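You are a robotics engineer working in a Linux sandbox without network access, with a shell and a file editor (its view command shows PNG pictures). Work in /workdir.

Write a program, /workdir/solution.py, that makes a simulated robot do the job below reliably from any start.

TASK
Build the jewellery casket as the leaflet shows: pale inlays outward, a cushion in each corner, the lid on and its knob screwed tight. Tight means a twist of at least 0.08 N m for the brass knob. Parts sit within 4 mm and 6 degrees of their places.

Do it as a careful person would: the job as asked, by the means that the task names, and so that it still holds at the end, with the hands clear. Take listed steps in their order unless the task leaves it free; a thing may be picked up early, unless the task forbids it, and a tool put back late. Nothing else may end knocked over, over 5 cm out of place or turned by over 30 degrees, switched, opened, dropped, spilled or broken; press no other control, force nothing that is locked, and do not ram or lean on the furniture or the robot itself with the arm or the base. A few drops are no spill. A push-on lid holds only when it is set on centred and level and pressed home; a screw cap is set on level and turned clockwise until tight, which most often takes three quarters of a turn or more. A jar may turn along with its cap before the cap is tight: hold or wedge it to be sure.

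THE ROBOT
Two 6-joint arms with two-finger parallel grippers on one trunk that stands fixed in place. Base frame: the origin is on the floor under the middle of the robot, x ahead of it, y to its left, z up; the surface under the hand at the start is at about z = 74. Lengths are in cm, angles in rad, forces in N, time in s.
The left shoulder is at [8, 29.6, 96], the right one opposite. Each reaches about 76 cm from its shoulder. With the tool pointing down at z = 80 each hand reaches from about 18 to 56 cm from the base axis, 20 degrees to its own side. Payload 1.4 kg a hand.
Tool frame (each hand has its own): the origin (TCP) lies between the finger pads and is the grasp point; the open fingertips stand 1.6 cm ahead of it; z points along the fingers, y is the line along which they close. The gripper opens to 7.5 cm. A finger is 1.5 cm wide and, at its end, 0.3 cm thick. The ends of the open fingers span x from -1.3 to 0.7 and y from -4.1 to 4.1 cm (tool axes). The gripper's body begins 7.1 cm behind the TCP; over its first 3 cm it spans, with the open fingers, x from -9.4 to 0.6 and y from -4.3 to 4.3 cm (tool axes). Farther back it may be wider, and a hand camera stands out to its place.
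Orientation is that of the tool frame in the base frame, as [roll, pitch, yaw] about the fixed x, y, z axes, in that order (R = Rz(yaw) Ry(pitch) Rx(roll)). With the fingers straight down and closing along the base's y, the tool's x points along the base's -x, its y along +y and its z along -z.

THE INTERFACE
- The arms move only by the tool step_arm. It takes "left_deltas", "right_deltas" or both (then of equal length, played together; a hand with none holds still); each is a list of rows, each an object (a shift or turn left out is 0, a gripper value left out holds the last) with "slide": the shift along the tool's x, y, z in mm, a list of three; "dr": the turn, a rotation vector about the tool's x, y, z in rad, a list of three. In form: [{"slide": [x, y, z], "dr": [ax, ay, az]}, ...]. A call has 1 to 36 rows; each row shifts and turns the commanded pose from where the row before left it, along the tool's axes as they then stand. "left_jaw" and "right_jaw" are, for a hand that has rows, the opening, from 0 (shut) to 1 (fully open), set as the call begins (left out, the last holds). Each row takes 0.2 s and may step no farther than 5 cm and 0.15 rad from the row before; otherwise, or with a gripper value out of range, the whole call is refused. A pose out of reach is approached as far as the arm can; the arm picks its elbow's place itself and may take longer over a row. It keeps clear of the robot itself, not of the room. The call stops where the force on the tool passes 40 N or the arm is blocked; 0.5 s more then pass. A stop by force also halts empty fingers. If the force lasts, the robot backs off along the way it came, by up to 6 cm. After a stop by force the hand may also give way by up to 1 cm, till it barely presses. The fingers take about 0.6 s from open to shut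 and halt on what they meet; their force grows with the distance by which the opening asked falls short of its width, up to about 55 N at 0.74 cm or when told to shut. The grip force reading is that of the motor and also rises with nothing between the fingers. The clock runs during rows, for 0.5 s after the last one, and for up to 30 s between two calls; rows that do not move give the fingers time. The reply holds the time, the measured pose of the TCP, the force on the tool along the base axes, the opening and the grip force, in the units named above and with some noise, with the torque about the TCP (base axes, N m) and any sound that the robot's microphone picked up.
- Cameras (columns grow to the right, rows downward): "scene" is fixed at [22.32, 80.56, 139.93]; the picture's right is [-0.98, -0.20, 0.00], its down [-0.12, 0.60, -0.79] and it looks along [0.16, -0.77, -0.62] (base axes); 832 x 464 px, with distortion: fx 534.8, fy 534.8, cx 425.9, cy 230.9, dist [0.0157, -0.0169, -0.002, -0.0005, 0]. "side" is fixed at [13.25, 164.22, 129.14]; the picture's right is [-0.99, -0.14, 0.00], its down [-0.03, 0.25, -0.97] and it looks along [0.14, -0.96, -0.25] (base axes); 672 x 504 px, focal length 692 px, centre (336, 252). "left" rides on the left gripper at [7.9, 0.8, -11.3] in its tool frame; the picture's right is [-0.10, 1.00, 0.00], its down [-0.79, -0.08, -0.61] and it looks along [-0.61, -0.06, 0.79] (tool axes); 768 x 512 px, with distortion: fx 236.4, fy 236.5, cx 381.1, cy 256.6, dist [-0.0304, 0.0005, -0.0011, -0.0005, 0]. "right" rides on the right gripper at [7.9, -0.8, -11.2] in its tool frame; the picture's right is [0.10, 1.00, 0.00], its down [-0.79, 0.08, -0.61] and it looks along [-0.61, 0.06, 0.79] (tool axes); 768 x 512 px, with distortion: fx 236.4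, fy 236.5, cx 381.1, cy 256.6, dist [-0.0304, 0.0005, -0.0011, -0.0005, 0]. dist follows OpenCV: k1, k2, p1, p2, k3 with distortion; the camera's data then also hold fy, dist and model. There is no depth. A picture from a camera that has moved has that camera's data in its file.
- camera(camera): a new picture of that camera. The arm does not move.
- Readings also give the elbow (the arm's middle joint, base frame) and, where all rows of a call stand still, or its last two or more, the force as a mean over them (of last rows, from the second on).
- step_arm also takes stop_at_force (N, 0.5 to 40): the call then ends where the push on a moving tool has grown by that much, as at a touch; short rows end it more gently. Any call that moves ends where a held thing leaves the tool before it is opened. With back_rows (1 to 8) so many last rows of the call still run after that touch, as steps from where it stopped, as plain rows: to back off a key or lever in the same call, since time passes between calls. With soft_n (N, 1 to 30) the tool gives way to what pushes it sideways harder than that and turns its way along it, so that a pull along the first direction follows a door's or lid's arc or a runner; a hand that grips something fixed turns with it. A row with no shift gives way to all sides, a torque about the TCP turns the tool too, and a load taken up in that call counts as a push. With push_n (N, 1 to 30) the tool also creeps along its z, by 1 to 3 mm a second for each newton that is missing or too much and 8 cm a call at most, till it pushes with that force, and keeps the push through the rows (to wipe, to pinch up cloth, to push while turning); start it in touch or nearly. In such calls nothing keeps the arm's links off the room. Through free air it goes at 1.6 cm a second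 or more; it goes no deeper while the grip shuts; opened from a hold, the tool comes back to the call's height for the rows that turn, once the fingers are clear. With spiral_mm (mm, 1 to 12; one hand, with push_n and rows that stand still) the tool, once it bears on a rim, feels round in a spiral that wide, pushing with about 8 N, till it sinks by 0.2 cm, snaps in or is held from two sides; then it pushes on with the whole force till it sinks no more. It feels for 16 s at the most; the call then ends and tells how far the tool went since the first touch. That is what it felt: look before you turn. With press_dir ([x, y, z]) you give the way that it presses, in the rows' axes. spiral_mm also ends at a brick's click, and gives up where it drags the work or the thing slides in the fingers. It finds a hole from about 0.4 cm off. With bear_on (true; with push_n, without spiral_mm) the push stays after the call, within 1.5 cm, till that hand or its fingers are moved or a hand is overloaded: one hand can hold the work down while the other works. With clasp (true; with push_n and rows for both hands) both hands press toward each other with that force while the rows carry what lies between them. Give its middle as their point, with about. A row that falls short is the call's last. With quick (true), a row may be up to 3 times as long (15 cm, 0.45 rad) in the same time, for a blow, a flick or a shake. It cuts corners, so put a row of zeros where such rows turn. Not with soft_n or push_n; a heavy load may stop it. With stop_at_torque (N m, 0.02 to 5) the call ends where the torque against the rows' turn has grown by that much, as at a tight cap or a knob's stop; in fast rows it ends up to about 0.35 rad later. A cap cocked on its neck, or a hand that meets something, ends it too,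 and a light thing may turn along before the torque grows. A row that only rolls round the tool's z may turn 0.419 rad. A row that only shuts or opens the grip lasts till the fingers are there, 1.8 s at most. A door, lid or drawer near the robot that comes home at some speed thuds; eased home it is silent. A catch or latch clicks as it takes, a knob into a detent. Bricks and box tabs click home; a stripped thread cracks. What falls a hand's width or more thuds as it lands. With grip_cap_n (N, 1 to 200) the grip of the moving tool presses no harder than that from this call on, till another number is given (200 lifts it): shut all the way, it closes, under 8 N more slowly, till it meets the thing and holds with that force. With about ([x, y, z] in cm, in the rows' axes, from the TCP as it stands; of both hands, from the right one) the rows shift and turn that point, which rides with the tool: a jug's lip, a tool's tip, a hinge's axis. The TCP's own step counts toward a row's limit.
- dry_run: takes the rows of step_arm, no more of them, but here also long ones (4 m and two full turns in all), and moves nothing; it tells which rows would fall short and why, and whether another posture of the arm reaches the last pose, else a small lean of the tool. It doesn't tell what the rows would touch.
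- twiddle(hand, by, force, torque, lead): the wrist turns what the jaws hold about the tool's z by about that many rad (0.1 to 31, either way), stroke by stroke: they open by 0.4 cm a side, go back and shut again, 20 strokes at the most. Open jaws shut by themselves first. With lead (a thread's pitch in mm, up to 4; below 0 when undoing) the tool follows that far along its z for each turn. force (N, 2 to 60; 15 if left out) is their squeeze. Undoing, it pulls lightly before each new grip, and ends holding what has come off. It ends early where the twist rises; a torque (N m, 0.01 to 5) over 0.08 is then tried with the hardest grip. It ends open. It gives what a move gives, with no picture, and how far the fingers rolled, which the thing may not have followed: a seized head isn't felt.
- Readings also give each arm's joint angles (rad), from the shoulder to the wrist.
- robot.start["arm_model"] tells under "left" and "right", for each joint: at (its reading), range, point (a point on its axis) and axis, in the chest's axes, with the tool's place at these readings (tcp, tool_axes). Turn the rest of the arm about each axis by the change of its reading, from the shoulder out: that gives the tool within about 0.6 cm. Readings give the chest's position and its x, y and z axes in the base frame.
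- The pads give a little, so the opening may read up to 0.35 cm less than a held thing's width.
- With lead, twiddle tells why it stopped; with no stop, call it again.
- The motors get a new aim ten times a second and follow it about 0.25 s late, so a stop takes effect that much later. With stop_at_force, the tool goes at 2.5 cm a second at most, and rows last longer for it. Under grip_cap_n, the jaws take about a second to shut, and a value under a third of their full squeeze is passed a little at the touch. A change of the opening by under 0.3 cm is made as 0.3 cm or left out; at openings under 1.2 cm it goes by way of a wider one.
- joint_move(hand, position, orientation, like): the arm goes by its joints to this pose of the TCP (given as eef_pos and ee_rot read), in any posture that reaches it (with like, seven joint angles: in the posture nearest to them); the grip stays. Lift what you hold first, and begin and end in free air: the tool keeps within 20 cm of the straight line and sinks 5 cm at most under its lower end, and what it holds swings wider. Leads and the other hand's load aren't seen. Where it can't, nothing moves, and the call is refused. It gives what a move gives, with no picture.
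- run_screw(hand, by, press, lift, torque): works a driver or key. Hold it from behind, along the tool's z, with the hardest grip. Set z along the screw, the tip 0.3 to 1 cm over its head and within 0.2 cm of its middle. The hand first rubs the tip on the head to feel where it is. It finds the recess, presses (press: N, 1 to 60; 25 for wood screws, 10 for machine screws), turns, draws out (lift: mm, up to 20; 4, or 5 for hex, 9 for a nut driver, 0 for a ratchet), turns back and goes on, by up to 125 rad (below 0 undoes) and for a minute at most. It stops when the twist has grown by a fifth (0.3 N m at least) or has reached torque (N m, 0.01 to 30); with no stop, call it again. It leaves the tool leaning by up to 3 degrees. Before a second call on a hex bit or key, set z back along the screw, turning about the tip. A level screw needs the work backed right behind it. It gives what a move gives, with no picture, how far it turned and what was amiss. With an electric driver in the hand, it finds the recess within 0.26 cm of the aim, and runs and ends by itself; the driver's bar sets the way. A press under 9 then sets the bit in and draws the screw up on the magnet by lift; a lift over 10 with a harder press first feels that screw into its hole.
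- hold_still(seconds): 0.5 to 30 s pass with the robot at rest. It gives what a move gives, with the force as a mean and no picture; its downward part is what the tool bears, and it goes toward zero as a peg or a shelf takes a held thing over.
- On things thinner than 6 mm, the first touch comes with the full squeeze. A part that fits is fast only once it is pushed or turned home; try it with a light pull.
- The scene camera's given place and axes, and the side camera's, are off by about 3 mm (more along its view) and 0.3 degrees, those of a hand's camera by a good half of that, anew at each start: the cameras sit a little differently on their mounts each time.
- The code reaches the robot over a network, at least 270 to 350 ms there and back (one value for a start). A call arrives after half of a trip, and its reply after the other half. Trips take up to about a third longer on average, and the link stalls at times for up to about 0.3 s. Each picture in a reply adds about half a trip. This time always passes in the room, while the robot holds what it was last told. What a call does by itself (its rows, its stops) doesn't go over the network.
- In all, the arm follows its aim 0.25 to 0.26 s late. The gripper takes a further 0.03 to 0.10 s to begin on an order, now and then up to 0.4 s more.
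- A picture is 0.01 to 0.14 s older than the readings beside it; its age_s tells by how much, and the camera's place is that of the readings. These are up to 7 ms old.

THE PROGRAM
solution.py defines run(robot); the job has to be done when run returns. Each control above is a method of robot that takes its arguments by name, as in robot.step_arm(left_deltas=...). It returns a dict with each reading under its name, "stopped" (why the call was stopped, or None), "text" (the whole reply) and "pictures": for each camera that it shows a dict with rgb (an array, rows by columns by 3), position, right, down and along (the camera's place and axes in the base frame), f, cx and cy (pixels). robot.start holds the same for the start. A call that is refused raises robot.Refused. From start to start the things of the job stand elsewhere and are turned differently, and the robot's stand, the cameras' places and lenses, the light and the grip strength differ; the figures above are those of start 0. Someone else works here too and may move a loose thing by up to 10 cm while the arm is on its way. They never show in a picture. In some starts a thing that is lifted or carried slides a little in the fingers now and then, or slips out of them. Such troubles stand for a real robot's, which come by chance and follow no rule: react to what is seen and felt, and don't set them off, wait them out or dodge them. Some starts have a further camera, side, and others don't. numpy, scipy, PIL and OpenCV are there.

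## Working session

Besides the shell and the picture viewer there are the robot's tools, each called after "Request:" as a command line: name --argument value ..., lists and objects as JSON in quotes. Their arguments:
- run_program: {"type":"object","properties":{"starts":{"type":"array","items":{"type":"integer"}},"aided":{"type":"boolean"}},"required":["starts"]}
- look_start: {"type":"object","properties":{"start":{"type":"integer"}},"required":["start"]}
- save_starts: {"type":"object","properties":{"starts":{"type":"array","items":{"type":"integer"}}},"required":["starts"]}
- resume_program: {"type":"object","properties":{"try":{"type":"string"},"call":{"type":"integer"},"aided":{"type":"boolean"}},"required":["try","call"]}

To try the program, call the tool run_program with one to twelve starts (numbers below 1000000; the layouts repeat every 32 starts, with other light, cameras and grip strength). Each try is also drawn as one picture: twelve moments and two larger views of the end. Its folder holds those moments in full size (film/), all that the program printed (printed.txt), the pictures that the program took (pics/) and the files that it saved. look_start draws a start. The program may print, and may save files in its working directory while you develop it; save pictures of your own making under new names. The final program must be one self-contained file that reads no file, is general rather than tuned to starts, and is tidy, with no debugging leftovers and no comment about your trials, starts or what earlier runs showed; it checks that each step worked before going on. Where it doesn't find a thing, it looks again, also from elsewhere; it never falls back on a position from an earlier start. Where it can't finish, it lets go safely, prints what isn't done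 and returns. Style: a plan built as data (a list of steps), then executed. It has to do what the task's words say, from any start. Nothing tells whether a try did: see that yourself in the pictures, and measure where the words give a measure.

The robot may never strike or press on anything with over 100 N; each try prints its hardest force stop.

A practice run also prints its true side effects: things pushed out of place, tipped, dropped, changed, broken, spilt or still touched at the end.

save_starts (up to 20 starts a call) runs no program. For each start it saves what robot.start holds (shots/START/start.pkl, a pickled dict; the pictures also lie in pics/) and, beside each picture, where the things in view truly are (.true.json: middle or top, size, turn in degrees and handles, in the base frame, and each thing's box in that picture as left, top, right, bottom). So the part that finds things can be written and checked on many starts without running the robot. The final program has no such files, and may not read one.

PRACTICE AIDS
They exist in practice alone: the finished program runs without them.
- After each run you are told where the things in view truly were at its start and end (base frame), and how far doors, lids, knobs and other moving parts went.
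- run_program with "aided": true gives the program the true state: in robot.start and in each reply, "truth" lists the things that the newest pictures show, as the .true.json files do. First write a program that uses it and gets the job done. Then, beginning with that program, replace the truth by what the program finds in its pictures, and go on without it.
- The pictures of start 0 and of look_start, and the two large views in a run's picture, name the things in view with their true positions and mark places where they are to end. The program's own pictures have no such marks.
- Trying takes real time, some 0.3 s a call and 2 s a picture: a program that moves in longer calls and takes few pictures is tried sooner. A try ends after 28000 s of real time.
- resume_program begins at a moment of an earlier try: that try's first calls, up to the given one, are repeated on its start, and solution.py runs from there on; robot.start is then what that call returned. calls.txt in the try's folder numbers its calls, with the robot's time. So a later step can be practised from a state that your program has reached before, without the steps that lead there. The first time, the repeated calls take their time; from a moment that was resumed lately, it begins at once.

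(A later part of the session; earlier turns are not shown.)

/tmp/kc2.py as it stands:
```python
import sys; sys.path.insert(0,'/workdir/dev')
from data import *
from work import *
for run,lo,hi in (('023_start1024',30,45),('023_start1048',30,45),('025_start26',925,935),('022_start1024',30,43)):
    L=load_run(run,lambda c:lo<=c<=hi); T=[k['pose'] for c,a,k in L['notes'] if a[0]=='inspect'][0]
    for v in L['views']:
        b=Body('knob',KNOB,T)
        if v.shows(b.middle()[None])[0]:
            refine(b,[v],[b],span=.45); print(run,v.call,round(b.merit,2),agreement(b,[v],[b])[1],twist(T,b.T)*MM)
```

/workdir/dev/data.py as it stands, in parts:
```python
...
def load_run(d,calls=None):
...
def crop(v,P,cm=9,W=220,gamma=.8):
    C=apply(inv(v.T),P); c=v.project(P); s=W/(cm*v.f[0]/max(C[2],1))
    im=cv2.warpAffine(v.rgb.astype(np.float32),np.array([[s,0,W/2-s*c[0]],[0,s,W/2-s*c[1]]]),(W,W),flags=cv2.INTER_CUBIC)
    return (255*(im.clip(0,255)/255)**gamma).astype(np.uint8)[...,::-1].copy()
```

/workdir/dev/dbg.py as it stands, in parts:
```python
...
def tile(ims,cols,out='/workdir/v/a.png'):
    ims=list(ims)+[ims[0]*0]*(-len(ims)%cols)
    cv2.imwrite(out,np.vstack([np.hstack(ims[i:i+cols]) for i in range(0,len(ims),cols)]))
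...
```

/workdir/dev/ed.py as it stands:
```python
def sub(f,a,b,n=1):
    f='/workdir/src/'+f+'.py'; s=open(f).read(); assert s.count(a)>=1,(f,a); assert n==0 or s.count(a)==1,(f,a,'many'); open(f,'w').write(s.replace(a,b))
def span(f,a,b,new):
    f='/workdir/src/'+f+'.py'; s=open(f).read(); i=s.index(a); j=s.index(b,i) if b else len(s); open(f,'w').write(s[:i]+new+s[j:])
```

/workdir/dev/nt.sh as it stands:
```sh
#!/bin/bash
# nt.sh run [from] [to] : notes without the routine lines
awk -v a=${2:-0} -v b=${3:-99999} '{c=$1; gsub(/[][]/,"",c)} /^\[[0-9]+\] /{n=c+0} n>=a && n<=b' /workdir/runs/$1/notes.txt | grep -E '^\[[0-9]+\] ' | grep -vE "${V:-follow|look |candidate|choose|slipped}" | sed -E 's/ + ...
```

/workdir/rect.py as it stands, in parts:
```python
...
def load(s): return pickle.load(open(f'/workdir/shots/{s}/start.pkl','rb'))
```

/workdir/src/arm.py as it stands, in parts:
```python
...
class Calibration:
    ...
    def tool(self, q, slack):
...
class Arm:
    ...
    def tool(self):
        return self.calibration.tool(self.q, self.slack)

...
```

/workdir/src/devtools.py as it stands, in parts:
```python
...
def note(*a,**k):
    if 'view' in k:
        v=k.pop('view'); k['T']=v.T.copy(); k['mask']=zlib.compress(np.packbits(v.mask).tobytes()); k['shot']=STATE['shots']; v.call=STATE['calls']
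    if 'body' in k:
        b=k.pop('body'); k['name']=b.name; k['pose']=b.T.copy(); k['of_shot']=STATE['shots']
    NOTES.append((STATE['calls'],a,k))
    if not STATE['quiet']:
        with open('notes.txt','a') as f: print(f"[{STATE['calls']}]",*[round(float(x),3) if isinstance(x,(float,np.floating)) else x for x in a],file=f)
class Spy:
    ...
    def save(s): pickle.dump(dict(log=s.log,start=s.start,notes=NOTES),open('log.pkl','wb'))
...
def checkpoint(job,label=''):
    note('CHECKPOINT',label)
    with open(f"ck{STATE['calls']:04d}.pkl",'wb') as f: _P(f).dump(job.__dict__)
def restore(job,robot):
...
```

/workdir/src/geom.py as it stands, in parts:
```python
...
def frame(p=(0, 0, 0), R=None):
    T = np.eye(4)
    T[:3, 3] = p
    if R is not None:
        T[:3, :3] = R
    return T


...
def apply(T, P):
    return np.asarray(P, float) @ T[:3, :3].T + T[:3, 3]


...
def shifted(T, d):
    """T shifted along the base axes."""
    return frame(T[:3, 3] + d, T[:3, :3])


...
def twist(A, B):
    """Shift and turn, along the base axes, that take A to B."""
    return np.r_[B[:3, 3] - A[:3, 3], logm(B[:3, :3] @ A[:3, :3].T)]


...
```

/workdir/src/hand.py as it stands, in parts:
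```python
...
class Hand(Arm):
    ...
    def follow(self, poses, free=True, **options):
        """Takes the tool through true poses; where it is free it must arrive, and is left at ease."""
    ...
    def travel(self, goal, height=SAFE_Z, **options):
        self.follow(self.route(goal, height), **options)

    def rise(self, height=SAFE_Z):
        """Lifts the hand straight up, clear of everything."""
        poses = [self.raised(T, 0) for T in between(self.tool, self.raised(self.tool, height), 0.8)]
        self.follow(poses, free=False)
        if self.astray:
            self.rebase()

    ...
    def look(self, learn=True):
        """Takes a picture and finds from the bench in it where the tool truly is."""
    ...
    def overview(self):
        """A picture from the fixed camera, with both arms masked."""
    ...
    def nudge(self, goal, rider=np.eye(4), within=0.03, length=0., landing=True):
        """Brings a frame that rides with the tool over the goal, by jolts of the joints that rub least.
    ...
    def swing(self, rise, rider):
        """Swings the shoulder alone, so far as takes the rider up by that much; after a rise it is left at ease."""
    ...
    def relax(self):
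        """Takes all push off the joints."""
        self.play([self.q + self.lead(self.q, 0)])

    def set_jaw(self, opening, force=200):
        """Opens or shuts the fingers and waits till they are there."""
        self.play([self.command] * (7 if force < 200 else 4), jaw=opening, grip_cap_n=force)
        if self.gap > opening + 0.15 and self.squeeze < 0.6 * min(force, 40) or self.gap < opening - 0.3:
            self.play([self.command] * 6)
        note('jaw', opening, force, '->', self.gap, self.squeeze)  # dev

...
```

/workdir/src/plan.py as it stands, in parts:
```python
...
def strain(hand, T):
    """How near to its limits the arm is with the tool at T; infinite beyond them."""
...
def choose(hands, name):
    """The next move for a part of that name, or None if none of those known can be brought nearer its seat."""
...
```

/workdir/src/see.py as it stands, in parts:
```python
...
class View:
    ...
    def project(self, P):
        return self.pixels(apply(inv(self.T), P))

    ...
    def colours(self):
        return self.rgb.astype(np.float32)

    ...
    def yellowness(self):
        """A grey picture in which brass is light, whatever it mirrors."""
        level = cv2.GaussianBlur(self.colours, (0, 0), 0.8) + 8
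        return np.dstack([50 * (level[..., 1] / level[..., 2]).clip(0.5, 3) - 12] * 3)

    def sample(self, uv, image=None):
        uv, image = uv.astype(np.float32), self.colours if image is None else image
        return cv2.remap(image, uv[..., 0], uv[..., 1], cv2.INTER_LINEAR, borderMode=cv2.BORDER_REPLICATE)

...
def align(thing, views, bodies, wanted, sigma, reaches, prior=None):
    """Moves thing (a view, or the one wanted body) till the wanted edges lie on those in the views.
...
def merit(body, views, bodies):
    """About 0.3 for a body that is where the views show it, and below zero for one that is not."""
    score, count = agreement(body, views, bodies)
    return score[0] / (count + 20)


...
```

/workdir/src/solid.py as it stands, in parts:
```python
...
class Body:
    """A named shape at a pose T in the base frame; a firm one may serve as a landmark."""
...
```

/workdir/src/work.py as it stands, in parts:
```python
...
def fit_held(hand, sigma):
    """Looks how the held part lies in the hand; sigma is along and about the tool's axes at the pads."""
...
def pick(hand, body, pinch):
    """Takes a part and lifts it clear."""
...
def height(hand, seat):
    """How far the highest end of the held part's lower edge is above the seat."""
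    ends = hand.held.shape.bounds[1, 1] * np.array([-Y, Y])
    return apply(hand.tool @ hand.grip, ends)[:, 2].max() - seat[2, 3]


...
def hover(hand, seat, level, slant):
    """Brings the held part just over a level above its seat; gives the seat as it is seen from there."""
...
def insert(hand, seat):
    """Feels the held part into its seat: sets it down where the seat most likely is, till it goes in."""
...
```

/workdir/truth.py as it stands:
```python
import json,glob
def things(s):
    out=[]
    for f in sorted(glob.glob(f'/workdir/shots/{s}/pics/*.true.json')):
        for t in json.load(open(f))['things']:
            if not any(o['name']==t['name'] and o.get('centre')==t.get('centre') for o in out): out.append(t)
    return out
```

```bash
cd /workdir/dev; python3 - <<'E'
from ed import *
span('see',"        level = cv2.GaussianBlur(self.colours, (0, 0), 0.8) + 8","    def sample(",'''        ratio = cv2.medianBlur((self.colours[..., 1] + 10) / (self.colours[..., 2] + 10), 3)
        return np.dstack([50 * ratio.clip(0.5, 2.2) - 12] * 3)

''')
E
python3 /tmp/kc2.py
```

```text
023_start1024 31 0.41 63 [-0.3 -0.6  0.   0.   0.   0. ]
023_start1024 37 0.39 67 [-0.7 -0.5  0.   0.   0.   0. ]
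023_start1024 40 0.39 76 [-0.8 -0.3  0.   0.   0.   0. ]
023_start1024 44 0.37 77 [-0.8 -0.3  0.   0.   0.   0. ]
023_start1048 37 0.4 63 [0.7 0.5 0.  0.  0.  0. ]
023_start1048 40 0.33 64 [-1.2 -1.2  0.   0.   0.   0. ]
023_start1048 44 0.34 65 [-1.1 -0.8  0.   0.   0.   0. ]
025_start26 927 0.33 63 [-1.2  1.   0.   0.   0.   0. ]
025_start26 930 0.22 64 [-1.3  0.7  0.   0.   0.   0. ]
025_start26 934 0.37 66 [-1.5  0.7  0.   0.   0.   0. ]
022_start1024 31 0.41 63 [0.  0.9 0.  0.  0.  0. ]
022_start1024 35 0.36 63 [0.  0.3 0.  0.  0.  0. ]
022_start1024 38 0.32 63 [-0.4  1.2  0.   0.   0.   0. ]
022_start1024 41 0.33 64 [-0.3  1.1  0.   0.   0.   0. ]
```

```bash
cd /workdir; cat > solution.py <<'E'
import sys,os; sys.path.insert(0,'/workdir/src'); from job import *
def run(robot):
    robot=Spy(robot); job=Job(robot)
    try:
        restore(job,robot); W=job.world
        m=choose(job.hands,'knob'); h=m.hand; job.use(h); pick(h,m.body,m.pinch); seat=m.target; knob=m.body
        h.travel(shifted(seat,2.3*Z)@inv(h.grip)); fit_held(h,[0.1,0.05,0.05,0.006,0.01,0.008])
        t=hover(h,seat,0.72,np.eye(4)); grip=h.grip; res=[]
        def peck(dx,dy):
            e=shifted(t,np.array([dx,dy,.8])); h.nudge(e,grip,.03)
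            h.swing(-height(h,e)-0.5,grip); v=h.look(learn=False); a=twist(t,knob.T)*MM
            h.go(shifted(h.tool,-.9*Z),step=.3,free=False); v=h.look(learn=False); b=twist(t,knob.T)*MM
            note('peck',dx,dy,a[:3],b,body=knob); return b
        for dx,dy in [(0,0),(.1,0),(-.1,0),(0,.1),(0,-.1),(.2,0),(-.2,0),(0,.2),(0,-.2),(.32,0),(-.32,0),(0,.32),(0,-.32)]:
            b=peck(dx,dy); res.append(b)
            h.go(shifted(h.tool,(1.4-b[2]/10)*Z),step=.3); h.look()
        res=np.array(res); low=res[res[:,2]<res[:,2].min()+1.5,:2].mean(0)/10; b=peck(*low); checkpoint(job,'on')
        K0=frame(knob.T[:3,3],t[:3,:3])
        def at(a,dz): return K0@frame(dz*Z,rz(a*DEG))@inv(grip)
        ok=[a for a in range(-120,121,15) if strain(h,at(a,0))<3]; note('range',ok); lo,hi=max(min(ok),-60),min(max(ok),60); now=0
        for k in range(12):
            h.set_jaw(0,12); g=[h.gap]; lag=[]
            for a in range(now-15,lo-1,-15):
                h.follow([at(x,-0.8) for x in np.arange(a+12,a-1,-3)],free=False); g.append(h.gap); lag.append(round((h.command-h.q)[5]*1e3))
            v=h.look(learn=False); note('stroke',k,g,lag,twist(at(lo,0),v.tool)*MM)
            h.relax(); h.set_jaw(3.6); now=lo+30*((hi-lo)//30); h.follow([at(x,0) for x in np.arange(lo+6,now+1,6)]); v=h.look()
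            knob.T=K0; align(knob,[v],W.bodies,[knob],[.05,.05,.4,.01,.01,.01],()); note('open',twist(at(now,0),v.tool)*MM,'knob',twist(t,knob.T)[:3]*10,body=knob)
        h.held=None; h.weight=0; h.rise(88); h.go(shifted(h.tool,-4*h.tool[:3,0]*(-1))); vs=[h.look(),h.overview()]
        for _ in range(2): align(knob,vs,W.bodies,[knob],[.3,.3,.4,.01,.01,.01],())
        note('end',twist(t,knob.T)[:3]*10,merit(knob,vs,W.bodies),body=knob)
    except Exception:
        import traceback; note('CRASH', traceback.format_exc().replace('\n', ' | ')[-700:])
    finally: robot.save()
E
```

```text
(no output)
```

Request:
resume_program --try "024_start26" --call 921

```text
start 26: the program ran to its end; ended at 1840 s after 434 calls; force stops 0; side effects: none; picture: runs/026_start26/film.png
truly, at the start (base frame, cm): corner post middle [25.6, 6.7, 78.2], turned 39.0 degrees; corner post middle [24.5, 16.6, 78.2], turned -55.0 degrees; corner post middle [39.3, 20.0, 78.2], turned 176.0 degrees; corner post middle [40.6, -33.1, 77.1], turned -20.0 degrees; long side panel middle [53.4, 29.5, 77.6], turned -90.0 degrees; long side panel middle [49.1, 29.5, 77.6], turned -90.0 degrees; short end panel middle [44.8, 29.5, 77.6], turned -90.0 degrees; short end panel middle [40.5, 29.5, 77.6], turned -90.0 degrees; long divider middle [36.2, 29.5, 76.8], turned -90.0 degrees; cross divider middle [31.9, 29.5, 76.8], turned -90.0 degrees; cross divider middle [27.6, 29.5, 76.8], turned -90.0 degrees; red velvet cushion middle [36.3, -16.0, 76.5], turned -90.0 degrees; red velvet cushion middle [36.3, -24.5, 76.5], turned -90.0 degrees; red velvet cushion middle [27.5, -33.0, 76.2], turned 119.0 degrees; red velvet cushion middle [29.5, -17.9, 76.5],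 turned -149.0 degrees; casket lid middle [48.7, -20.0, 77.5], turned -90.0 degrees
truly, at the end (base frame, cm): corner post middle [39.4, 13.0, 78.6], turned 91.0 degrees; corner post middle [50.6, 12.9, 78.6], turned 0.0 degrees; corner post middle [39.4, -3.0, 78.6], turned -178.0 degrees; corner post middle [50.6, -3.1, 78.6], turned -90.0 degrees; long side panel middle [50.6, 4.9, 79.2], turned 90.0 degrees; long side panel middle [39.4, 5.0, 79.2], turned -90.0 degrees; short end panel middle [44.9, -3.0, 79.2], turned 0.0 degrees; short end panel middle [45.1, 13.0, 79.2], turned 179.0 degrees; long divider middle [45.0, 5.0, 78.4], turned -90.0 degrees; cross divider middle [45.0, 7.6, 78.4], turned 0.0 degrees; cross divider middle [45.0, 2.4, 78.4], turned 0.0 degrees; red velvet cushion middle [47.8, 10.3, 78.1], turned 175.0 degrees; red velvet cushion middle [42.5, 0.0, 78.1], turned 1.0 degrees; red velvet cushion middle [47.7, -0.3, 78.1], turned -91.0 degrees; red velvet cushion middle [42.2, 10.0, 78.1], turned -180.0 degrees; casket lid middle [45.0, 5.1, 82.1], turned -91.0 degrees
```

```bash
cd /workdir; V="follow|look |scene|nudged|jaw|heldpose|slipped" W=230 bash dev/nt.sh 026_start26
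```

```text
[921] choose knob 0 0 [[2.95]]
[927] inspect knob 0.352 0 63 [-0.5 -0.3 0. 0. 0. 0.]
[930] inspect knob 0.293 0 64 [-1.1 -0.9 0. 0. 0. 0.]
[941] held 29.262 54 [-1.02 0.24 -0.38 -0. -0. -0.] gain 2.233 [0.56 -0.21 -1.08]
[945] held 23.129 52 [0.27 -0.15 0.29 -0. -0. -0.] gain 1.622 [0.31 0.3 -0.9]
[949] held 23.636 53 [0.26 -0.15 -0.01 -0. 0. -0.] gain 2.029 [0.01 0.3 -1.]
[949] aim lid [0.26 0.12] 0.0
[961] peck 0 0 [-0.29 -0.25 6.18] [-0.41 -0.32 6.19 0.8 0.27 -0.27]
[983] peck 0.1 0 [-0. 0.04 6.19] [-0.14 -0.08 6.19 1.08 0.14 -0.34]
[998] peck -0.1 0 [-0.97 0.09 6.66] [-0.98 -0.09 5.98 1. 0.33 -0.33]
[1015] peck 0 0.1 [-0.91 1.49 6.28] [-0.85 1.08 5.97 1.3 0.06 -0.35]
[1026] peck 0 -0.1 [-0.58 -0.33 6.11] [-0.67 -0.42 5.96 0.93 0.05 -0.37]
[1042] peck 0.2 0 [2.97 -0.73 11.05] [1.97 -1.22 9.05 0.76 -0.75 -0.16]
[1054] peck -0.2 0 [-2.48 0.32 7.24] [-1.59 -0.12 5.38 1.08 0.16 -0.18]
[1067] peck 0 0.2 [-0.61 2.56 6.23] [-0.44 1.39 5.45 1.63 -0.22 -0.23]
[1087] peck 0 -0.2 [-0.79 -1.21 5.91] [-1.01 -1.38 5.43 1.07 0.05 -0.28]
[1099] peck 0.32 0 [3.28 -0.08 10.23] [2.36 -0.35 8.55 1.55 -0.76 -0.08]
[1120] peck -0.32 0 [-3.77 0.27 6.78] [-2.66 -0.01 4.8 1.61 0.46 -0.12]
[1133] peck 0 0.32 [-0.1 2.89 9.66] [0.03 1.88 7.87 2.32 -0.29 -0.17]
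[1154] peck 0 -0.32 [0.44 -2.97 7.85] [-0.2 -2.73 4.59 1.37 0.17 -0.23]
[1169] peck -0.105 -0.029 [-1.71 0.16 5.91] [-1.83 0.08 4.43 2.1 0.52 -0.24]
[1169] CHECKPOINT on
[1169] range [-120, -105, -90, -75, -60, -45, -30, -15, 0, 15]
[1179] stroke 0 [2.37, 2.37, 2.37, 2.37, 2.37] [22, 19, 17, 21] [-0.09 0.65 -0.45 -0.37 -1. 0.49]
[1184] open [-2.81 0.61 -3.31 0.45 0.43 -0.41] knob [-1.23 -0.32 6.23]
[1194] stroke 1 [2.39, 2.39, 2.39, 2.39, 2.39] [19, 19, 18, 16] [-0.42 0.74 -3.57 -0.29 -0.69 0.17]
[1199] open [-1.17 0.09 -1.45 0.39 -0.06 -0.46] knob [-1.13 -0.62 7.13]
[1209] stroke 2 [2.39, 2.39, 2.39, 2.39, 2.39] [21, 21, 20, 17] [-0.02 0.31 -1.49 -0.33 -0.82 0.21]
[1214] open [-2.1 0.36 -2.22 0.39 0.17 -0.43] knob [-0.83 -0.62 6.43]
[1224] stroke 3 [2.38, 2.38, 2.38, 2.38, 2.38] [16, 18, 22, 14] [-0.86 0.51 -2.61 -0.33 -0.78 -0.]
[1229] open [-2.11 -1.09 -2.25 0.32 0.12 -0.37] knob [-1.43 -0.52 6.33]
[1239] stroke 4 [2.39, 2.39, 2.39, 2.39, 2.39] [17, 17, 15, 18] [-1.27 0.62 -2.31 0.04 -0.44 0.16]
[1244] open [-1.72 -0.01 -1.62 0.16 0.15 -0.5] knob [-1.13 -0.62 6.73]
[1254] stroke 5 [2.39, 2.39, 2.39, 2.39, 2.39] [23, 16, 16, 18] [-0.57 0.51 -1.92 -0.24 -0.63 0.29]
[1259] open [-1.31 -0.82 -1.35 0.24 0.06 -0.39] knob [-0.83 -0.62 6.43]
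[1269] stroke 6 [2.39, 2.39, 2.39, 2.39, 2.39] [17, 15, 17, 19] [-1.23 0.69 -1.62 -0.34 -0.83 0.08]
[1274] open [-1.37 -0.63 -1.2 0.29 -0. -0.5] knob [-1.13 -0.82 6.63]
[1284] stroke 7 [2.38, 2.38, 2.38, 2.38, 2.38] [21, 14, 21, 17] [-1.54 0.55 -1.34 -0.13 -0.55 0.12]
[1289] open [-2.21 -0.61 -0.66 0.25 -0.12 -0.3] knob [-1.43 -0.52 6.33]
[1299] stroke 8 [2.39, 2.39, 2.39, 2.39, 2.39] [20, 19, 16, 14] [-1.06 0.61 -0.87 -0.29 -0.73 -0.02]
[1304] open [-1.77 -0.55 -2.37 0.22 0.11 -0.54] knob [-0.83 -0.62 5.83]
[1314] stroke 9 [2.39, 2.39, 2.39, 2.39, 2.39] [19, 16, 15, 15] [-1.21 0.91 -2.44 -0.31 -0.69 0.04]
[1319] open [-2.16 -0.48 -1.32 0.17 -0.07 -0.75] knob [-1.13 -0.62 6.13]
[1329] stroke 10 [2.38, 2.38, 2.38, 2.38, 2.38] [19, 19, 17, 16] [-1.36 0.76 -1.47 -0.33 -0.77 0.15]
[1334] open [-1.4 -0.37 -1.18 -0.05 0.12 -0.49] knob [-1.13 -0.62 6.13]
[1344] stroke 11 [2.39, 2.39, 2.39, 2.39, 2.39] [14, 11, 17, 11] [-0.64 0.63 -1.36 -0.3 -0.63 -0.06]
[1349] open [-1.14 -0.45 -1.96 0.14 0.1 -0.56] knob [-1.13 -0.62 5.83]
[1355] end [-0.13 0.68 3.23] 0.451
```

```bash
cd /workdir/dev
cat > /tmp/k.py <<'E'
import sys; sys.path.insert(0,'/workdir/dev')
from data import *
L=load_run('026_start26',lambda c:c>1345 or c in(944,945,948,949,1184))
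ims=[]
for v in L['views']:
    P=np.array([45.37,5.11,83.3])
    im=crop(v,P,6,375,.7); cv2.putText(im,str(v.call),(3,14),0,.5,(255,255,255)); ims.append(im)
tile(ims,4)
E
python3 /tmp/k.py; python3 -c "
import cv2; print(cv2.imread('/workdir/runs/026_start26/film.png').shape)"; ls ../runs/026_start26/film
```

```text
(1000, 1280, 3)
00_0s.png
01_45s.png
02_128s.png
03_207s.png
04_322s.png
05_494s.png
06_758s.png
07_934s.png
08_1157s.png
09_1305s.png
10_1608s.png
11_1840s.png
```

View /workdir/v/a.png

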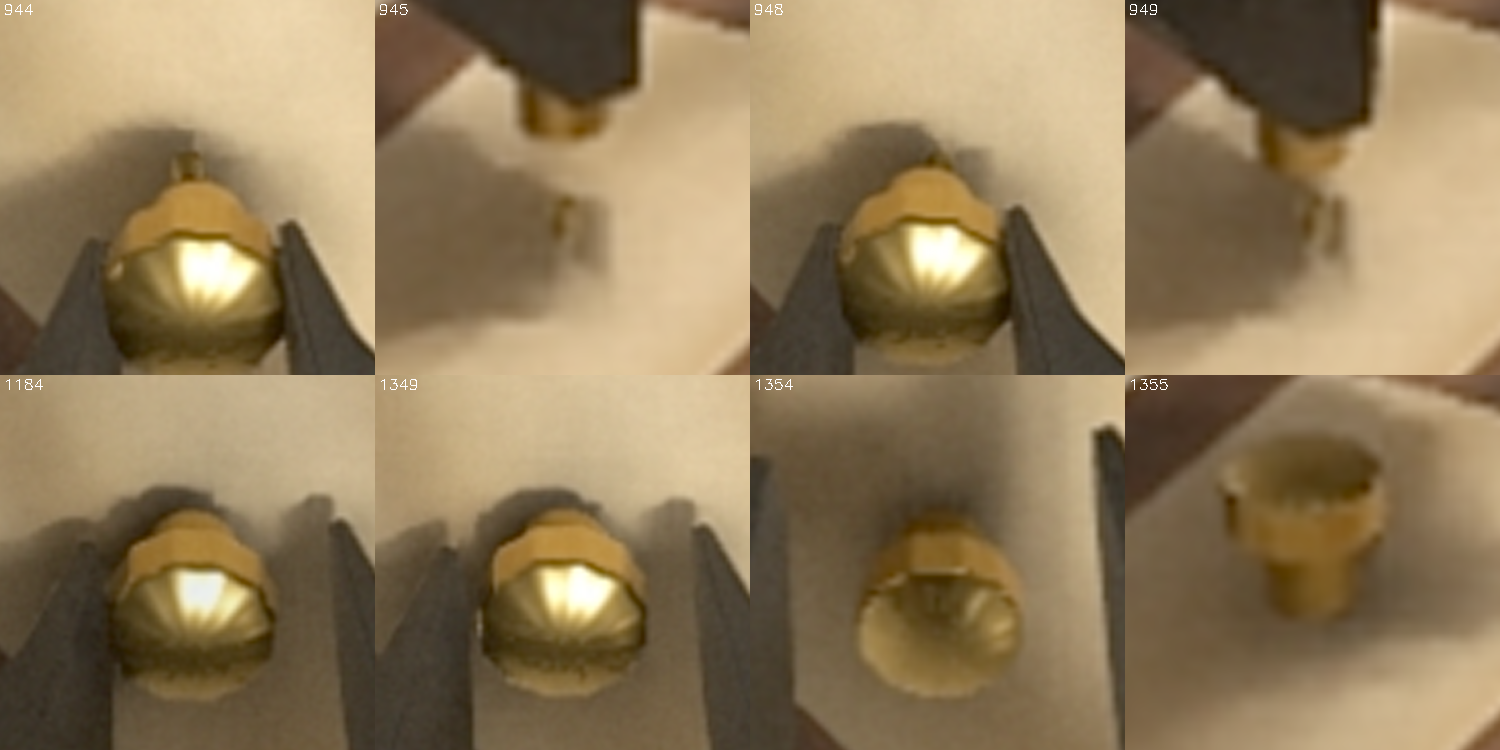

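View /workdir/runs/026_start26/film.png

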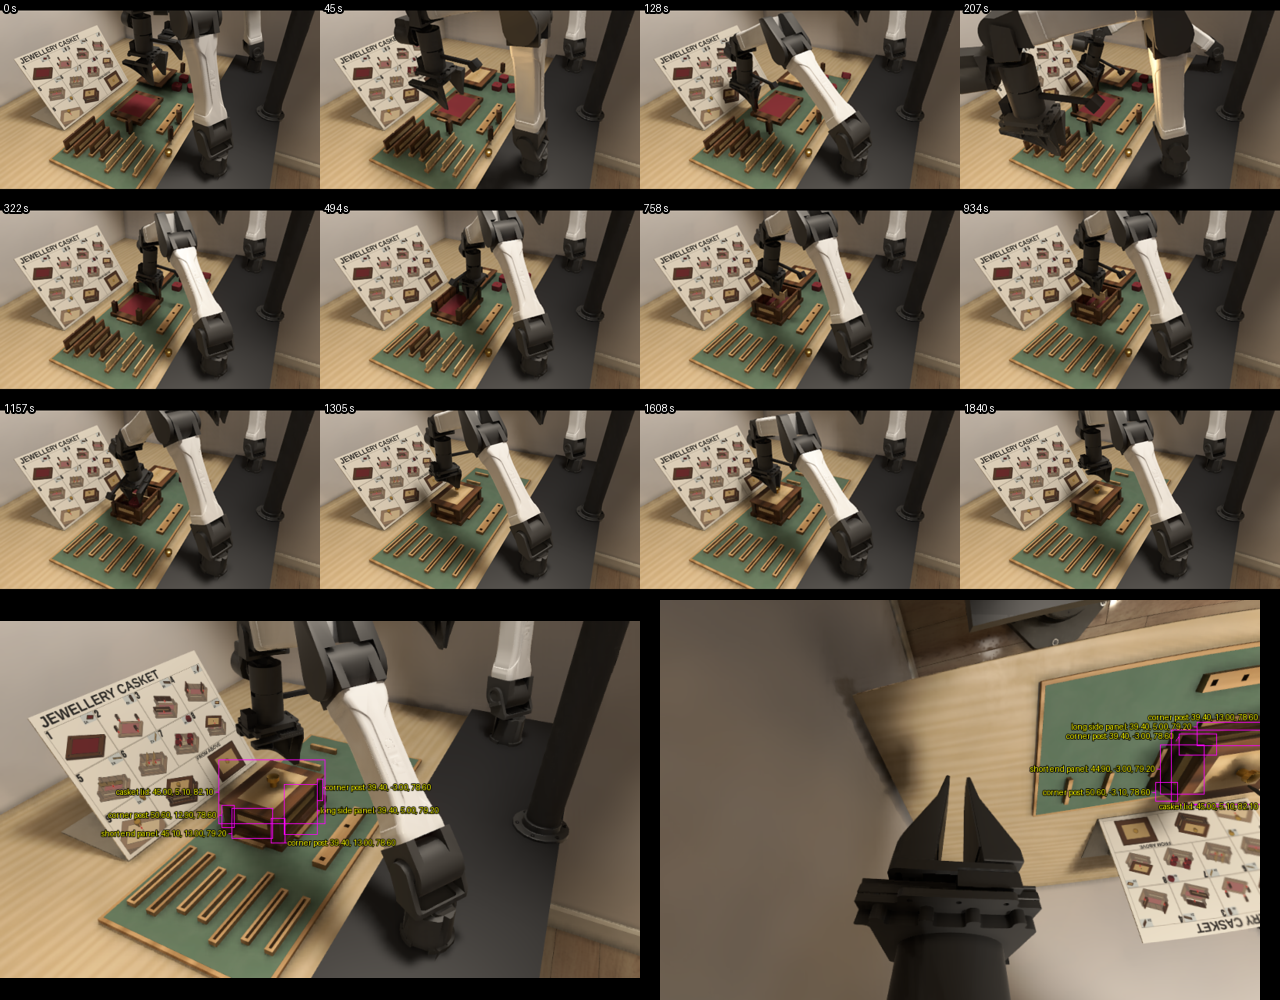

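```bash
cd /workdir/dev; cat > /tmp/k.py <<'E'
import sys; sys.path.insert(0,'/workdir/dev')
from data import *
from work import *
for run,lo,hi,kind in (('023_start1024',60,400,'open'),('023_start1048',60,260,'open'),('024_start26',960,1313,None),('026_start26',1180,1350,'open')):
    L=load_run(run,lambda c:lo<=c<=hi)
    T=[k['pose'] for c,a,k in L['notes'] if a[0] in('landed','peck') and c>lo-30 and 'pose' in k][-1 if run[2]=='6' else 0]
    calls=[c for c,a,k in L['notes'] if a[0]==kind] if kind else [c+5 for c,a,k in L['notes'] if a[0]=='stroke']
    vs=[v for v in L['views'] if v.call in calls and v.w<800]
    b=Body('knob',KNOB,T)
    for _ in range(3): align(b,vs[:4],[b],[b],[.3,.3,.02,.01,.01,.01],())
    T=b.T; out=[]
    for v in vs:
        b.T=T; align(b,[v],[b],[b],[.01,.01,.5,.01,.01,.01],()); out.append(round((b.T[2,3]-T[2,3])*10,1))
    print(run,T[:3,3],out)
    del L,vs
E
python3 /tmp/k.py; ls ../v | head -50
```

```text
023_start1024 [ 48.46  -14.897  78.227] [np.float64(-0.7), np.float64(-0.7), np.float64(0.7), np.float64(0.3), np.float64(0.6), np.float64(-0.3), np.float64(-0.3), np.float64(-0.7), np.float64(-0.7), np.float64(-1.0), np.float64(-1.7), np.float64(-1.7), np.float64(-2.1), np.float64(-2.0)]
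023_start1048 [ 43.932 -15.365  78.365] [np.float64(0.0), np.float64(1.0), np.float64(-0.3), np.float64(-1.3), np.float64(0.7), np.float64(-0.4), np.float64(0.0), np.float64(-0.6), np.float64(1.3), np.float64(2.7)]
024_start26 [45.241  5.045 82.992] [np.float64(-2.7), np.float64(-0.4), np.float64(0.7), np.float64(0.4), np.float64(0.7), np.float64(0.3), np.float64(0.3), np.float64(0.3), np.float64(-0.3), np.float64(0.0), np.float64(0.0), np.float64(0.0), np.float64(-0.3), np.float64(0.0), np.float64(-0.6), np.float64(-0.7), np.float64(-0.6), np.float64(-0.4), np.float64(-0.7), np.float64(-1.0), np.float64(-0.7), np.float64(-1.0), np.float64(-1.6), np.float64(-1.7)]
026_start26 [45.34   5.205 82.753] [np.float64(0.3), np.float64(1.0), np.float64(0.4), np.float64(0.0), np.float64(0.4), np.float64(0.4), np.float64(0.3), np.float64(-0.3), np.float64(0.0), np.float64(0.0), np.float64(0.0), np.float64(-0.3)]
Ts.pkl
a.png
b.png
ba.pkl
c.png
d.png
dry.pkl
o0.png
o1
o1.png
o1.txt
o2
o2.txt
pre_009_start6.pkl
pre_009_start9.pkl
pre_010_start14.pkl
pre_010_start2.pkl
pre_010_start21.pkl
pre_010_start24.pkl
pre_010_start27.pkl
pre_010_start7.pkl
pre_011_start0.pkl
src_bak_0800
view0.png
view1.png
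view10.png
view11.png
view12.png
view13.png
view14.png
view15.png
view16.png
view17.png
view18.png
view19.png
view2.png
view20.png
view21.png
view22.png
view23.png
view24.png
view25.png
view26.png
view27.png
view28.png
view29.png
view3.png
view30.png
view31.png
view32.png
```

```bash
cd /workdir/dev; cat > /tmp/lf.py <<'E'
import sys; sys.path.insert(0,'/workdir/dev')
from data import *
from job import *
class U(pickle.Unpickler):
    def persistent_load(s,n):
        import kit; return None if n in('robot','view') else getattr(kit,n)
J=U(open('/workdir/runs/024_start26/ck0921.pkl','rb')).load(); T=[b for b in J['world'].bodies if b.name=='leaflet'][0].T
L=pickle.load(open('/workdir/runs/024_start26/log.pkl','rb'))
best=[]
P=apply(T,np.array([0,0,7.]))
for c,a,k in L['notes']:
    if 'shot' in k and a[0]=='look':
        C=apply(inv(k['T']),P)
        if C[2]>5 and abs(C[0]/C[2])<1 and -.9<C[1]/C[2]<0: best.append((C[2],c))
best.sort(); print(best[:8]); want=[c for _,c in best[:40]]
R=load_run('024_start26',lambda c:c in want)
ys,zs=np.meshgrid(np.linspace(21,-21,1400),np.linspace(16,0,533)); G=apply(T,np.stack([0*ys,ys,zs],-1))
ims=[]
for v in R['views'][:40:13]:
    if v.w<800: ims.append((255*(v.sample(v.project(G)).clip(0,255)/255)**.8).astype(np.uint8)[...,::-1])
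tile(ims[:2],1)
E
python3 /tmp/lf.py
```

```text
[(np.float64(22.832605403294075), 799), (np.float64(22.833901427119976), 810), (np.float64(29.48503689785428), 1382), (np.float64(29.533390455489922), 1444), (np.float64(29.58896699631744), 1413), (np.float64(29.592521529288412), 1475), (np.float64(29.94941163068151), 31)]
```

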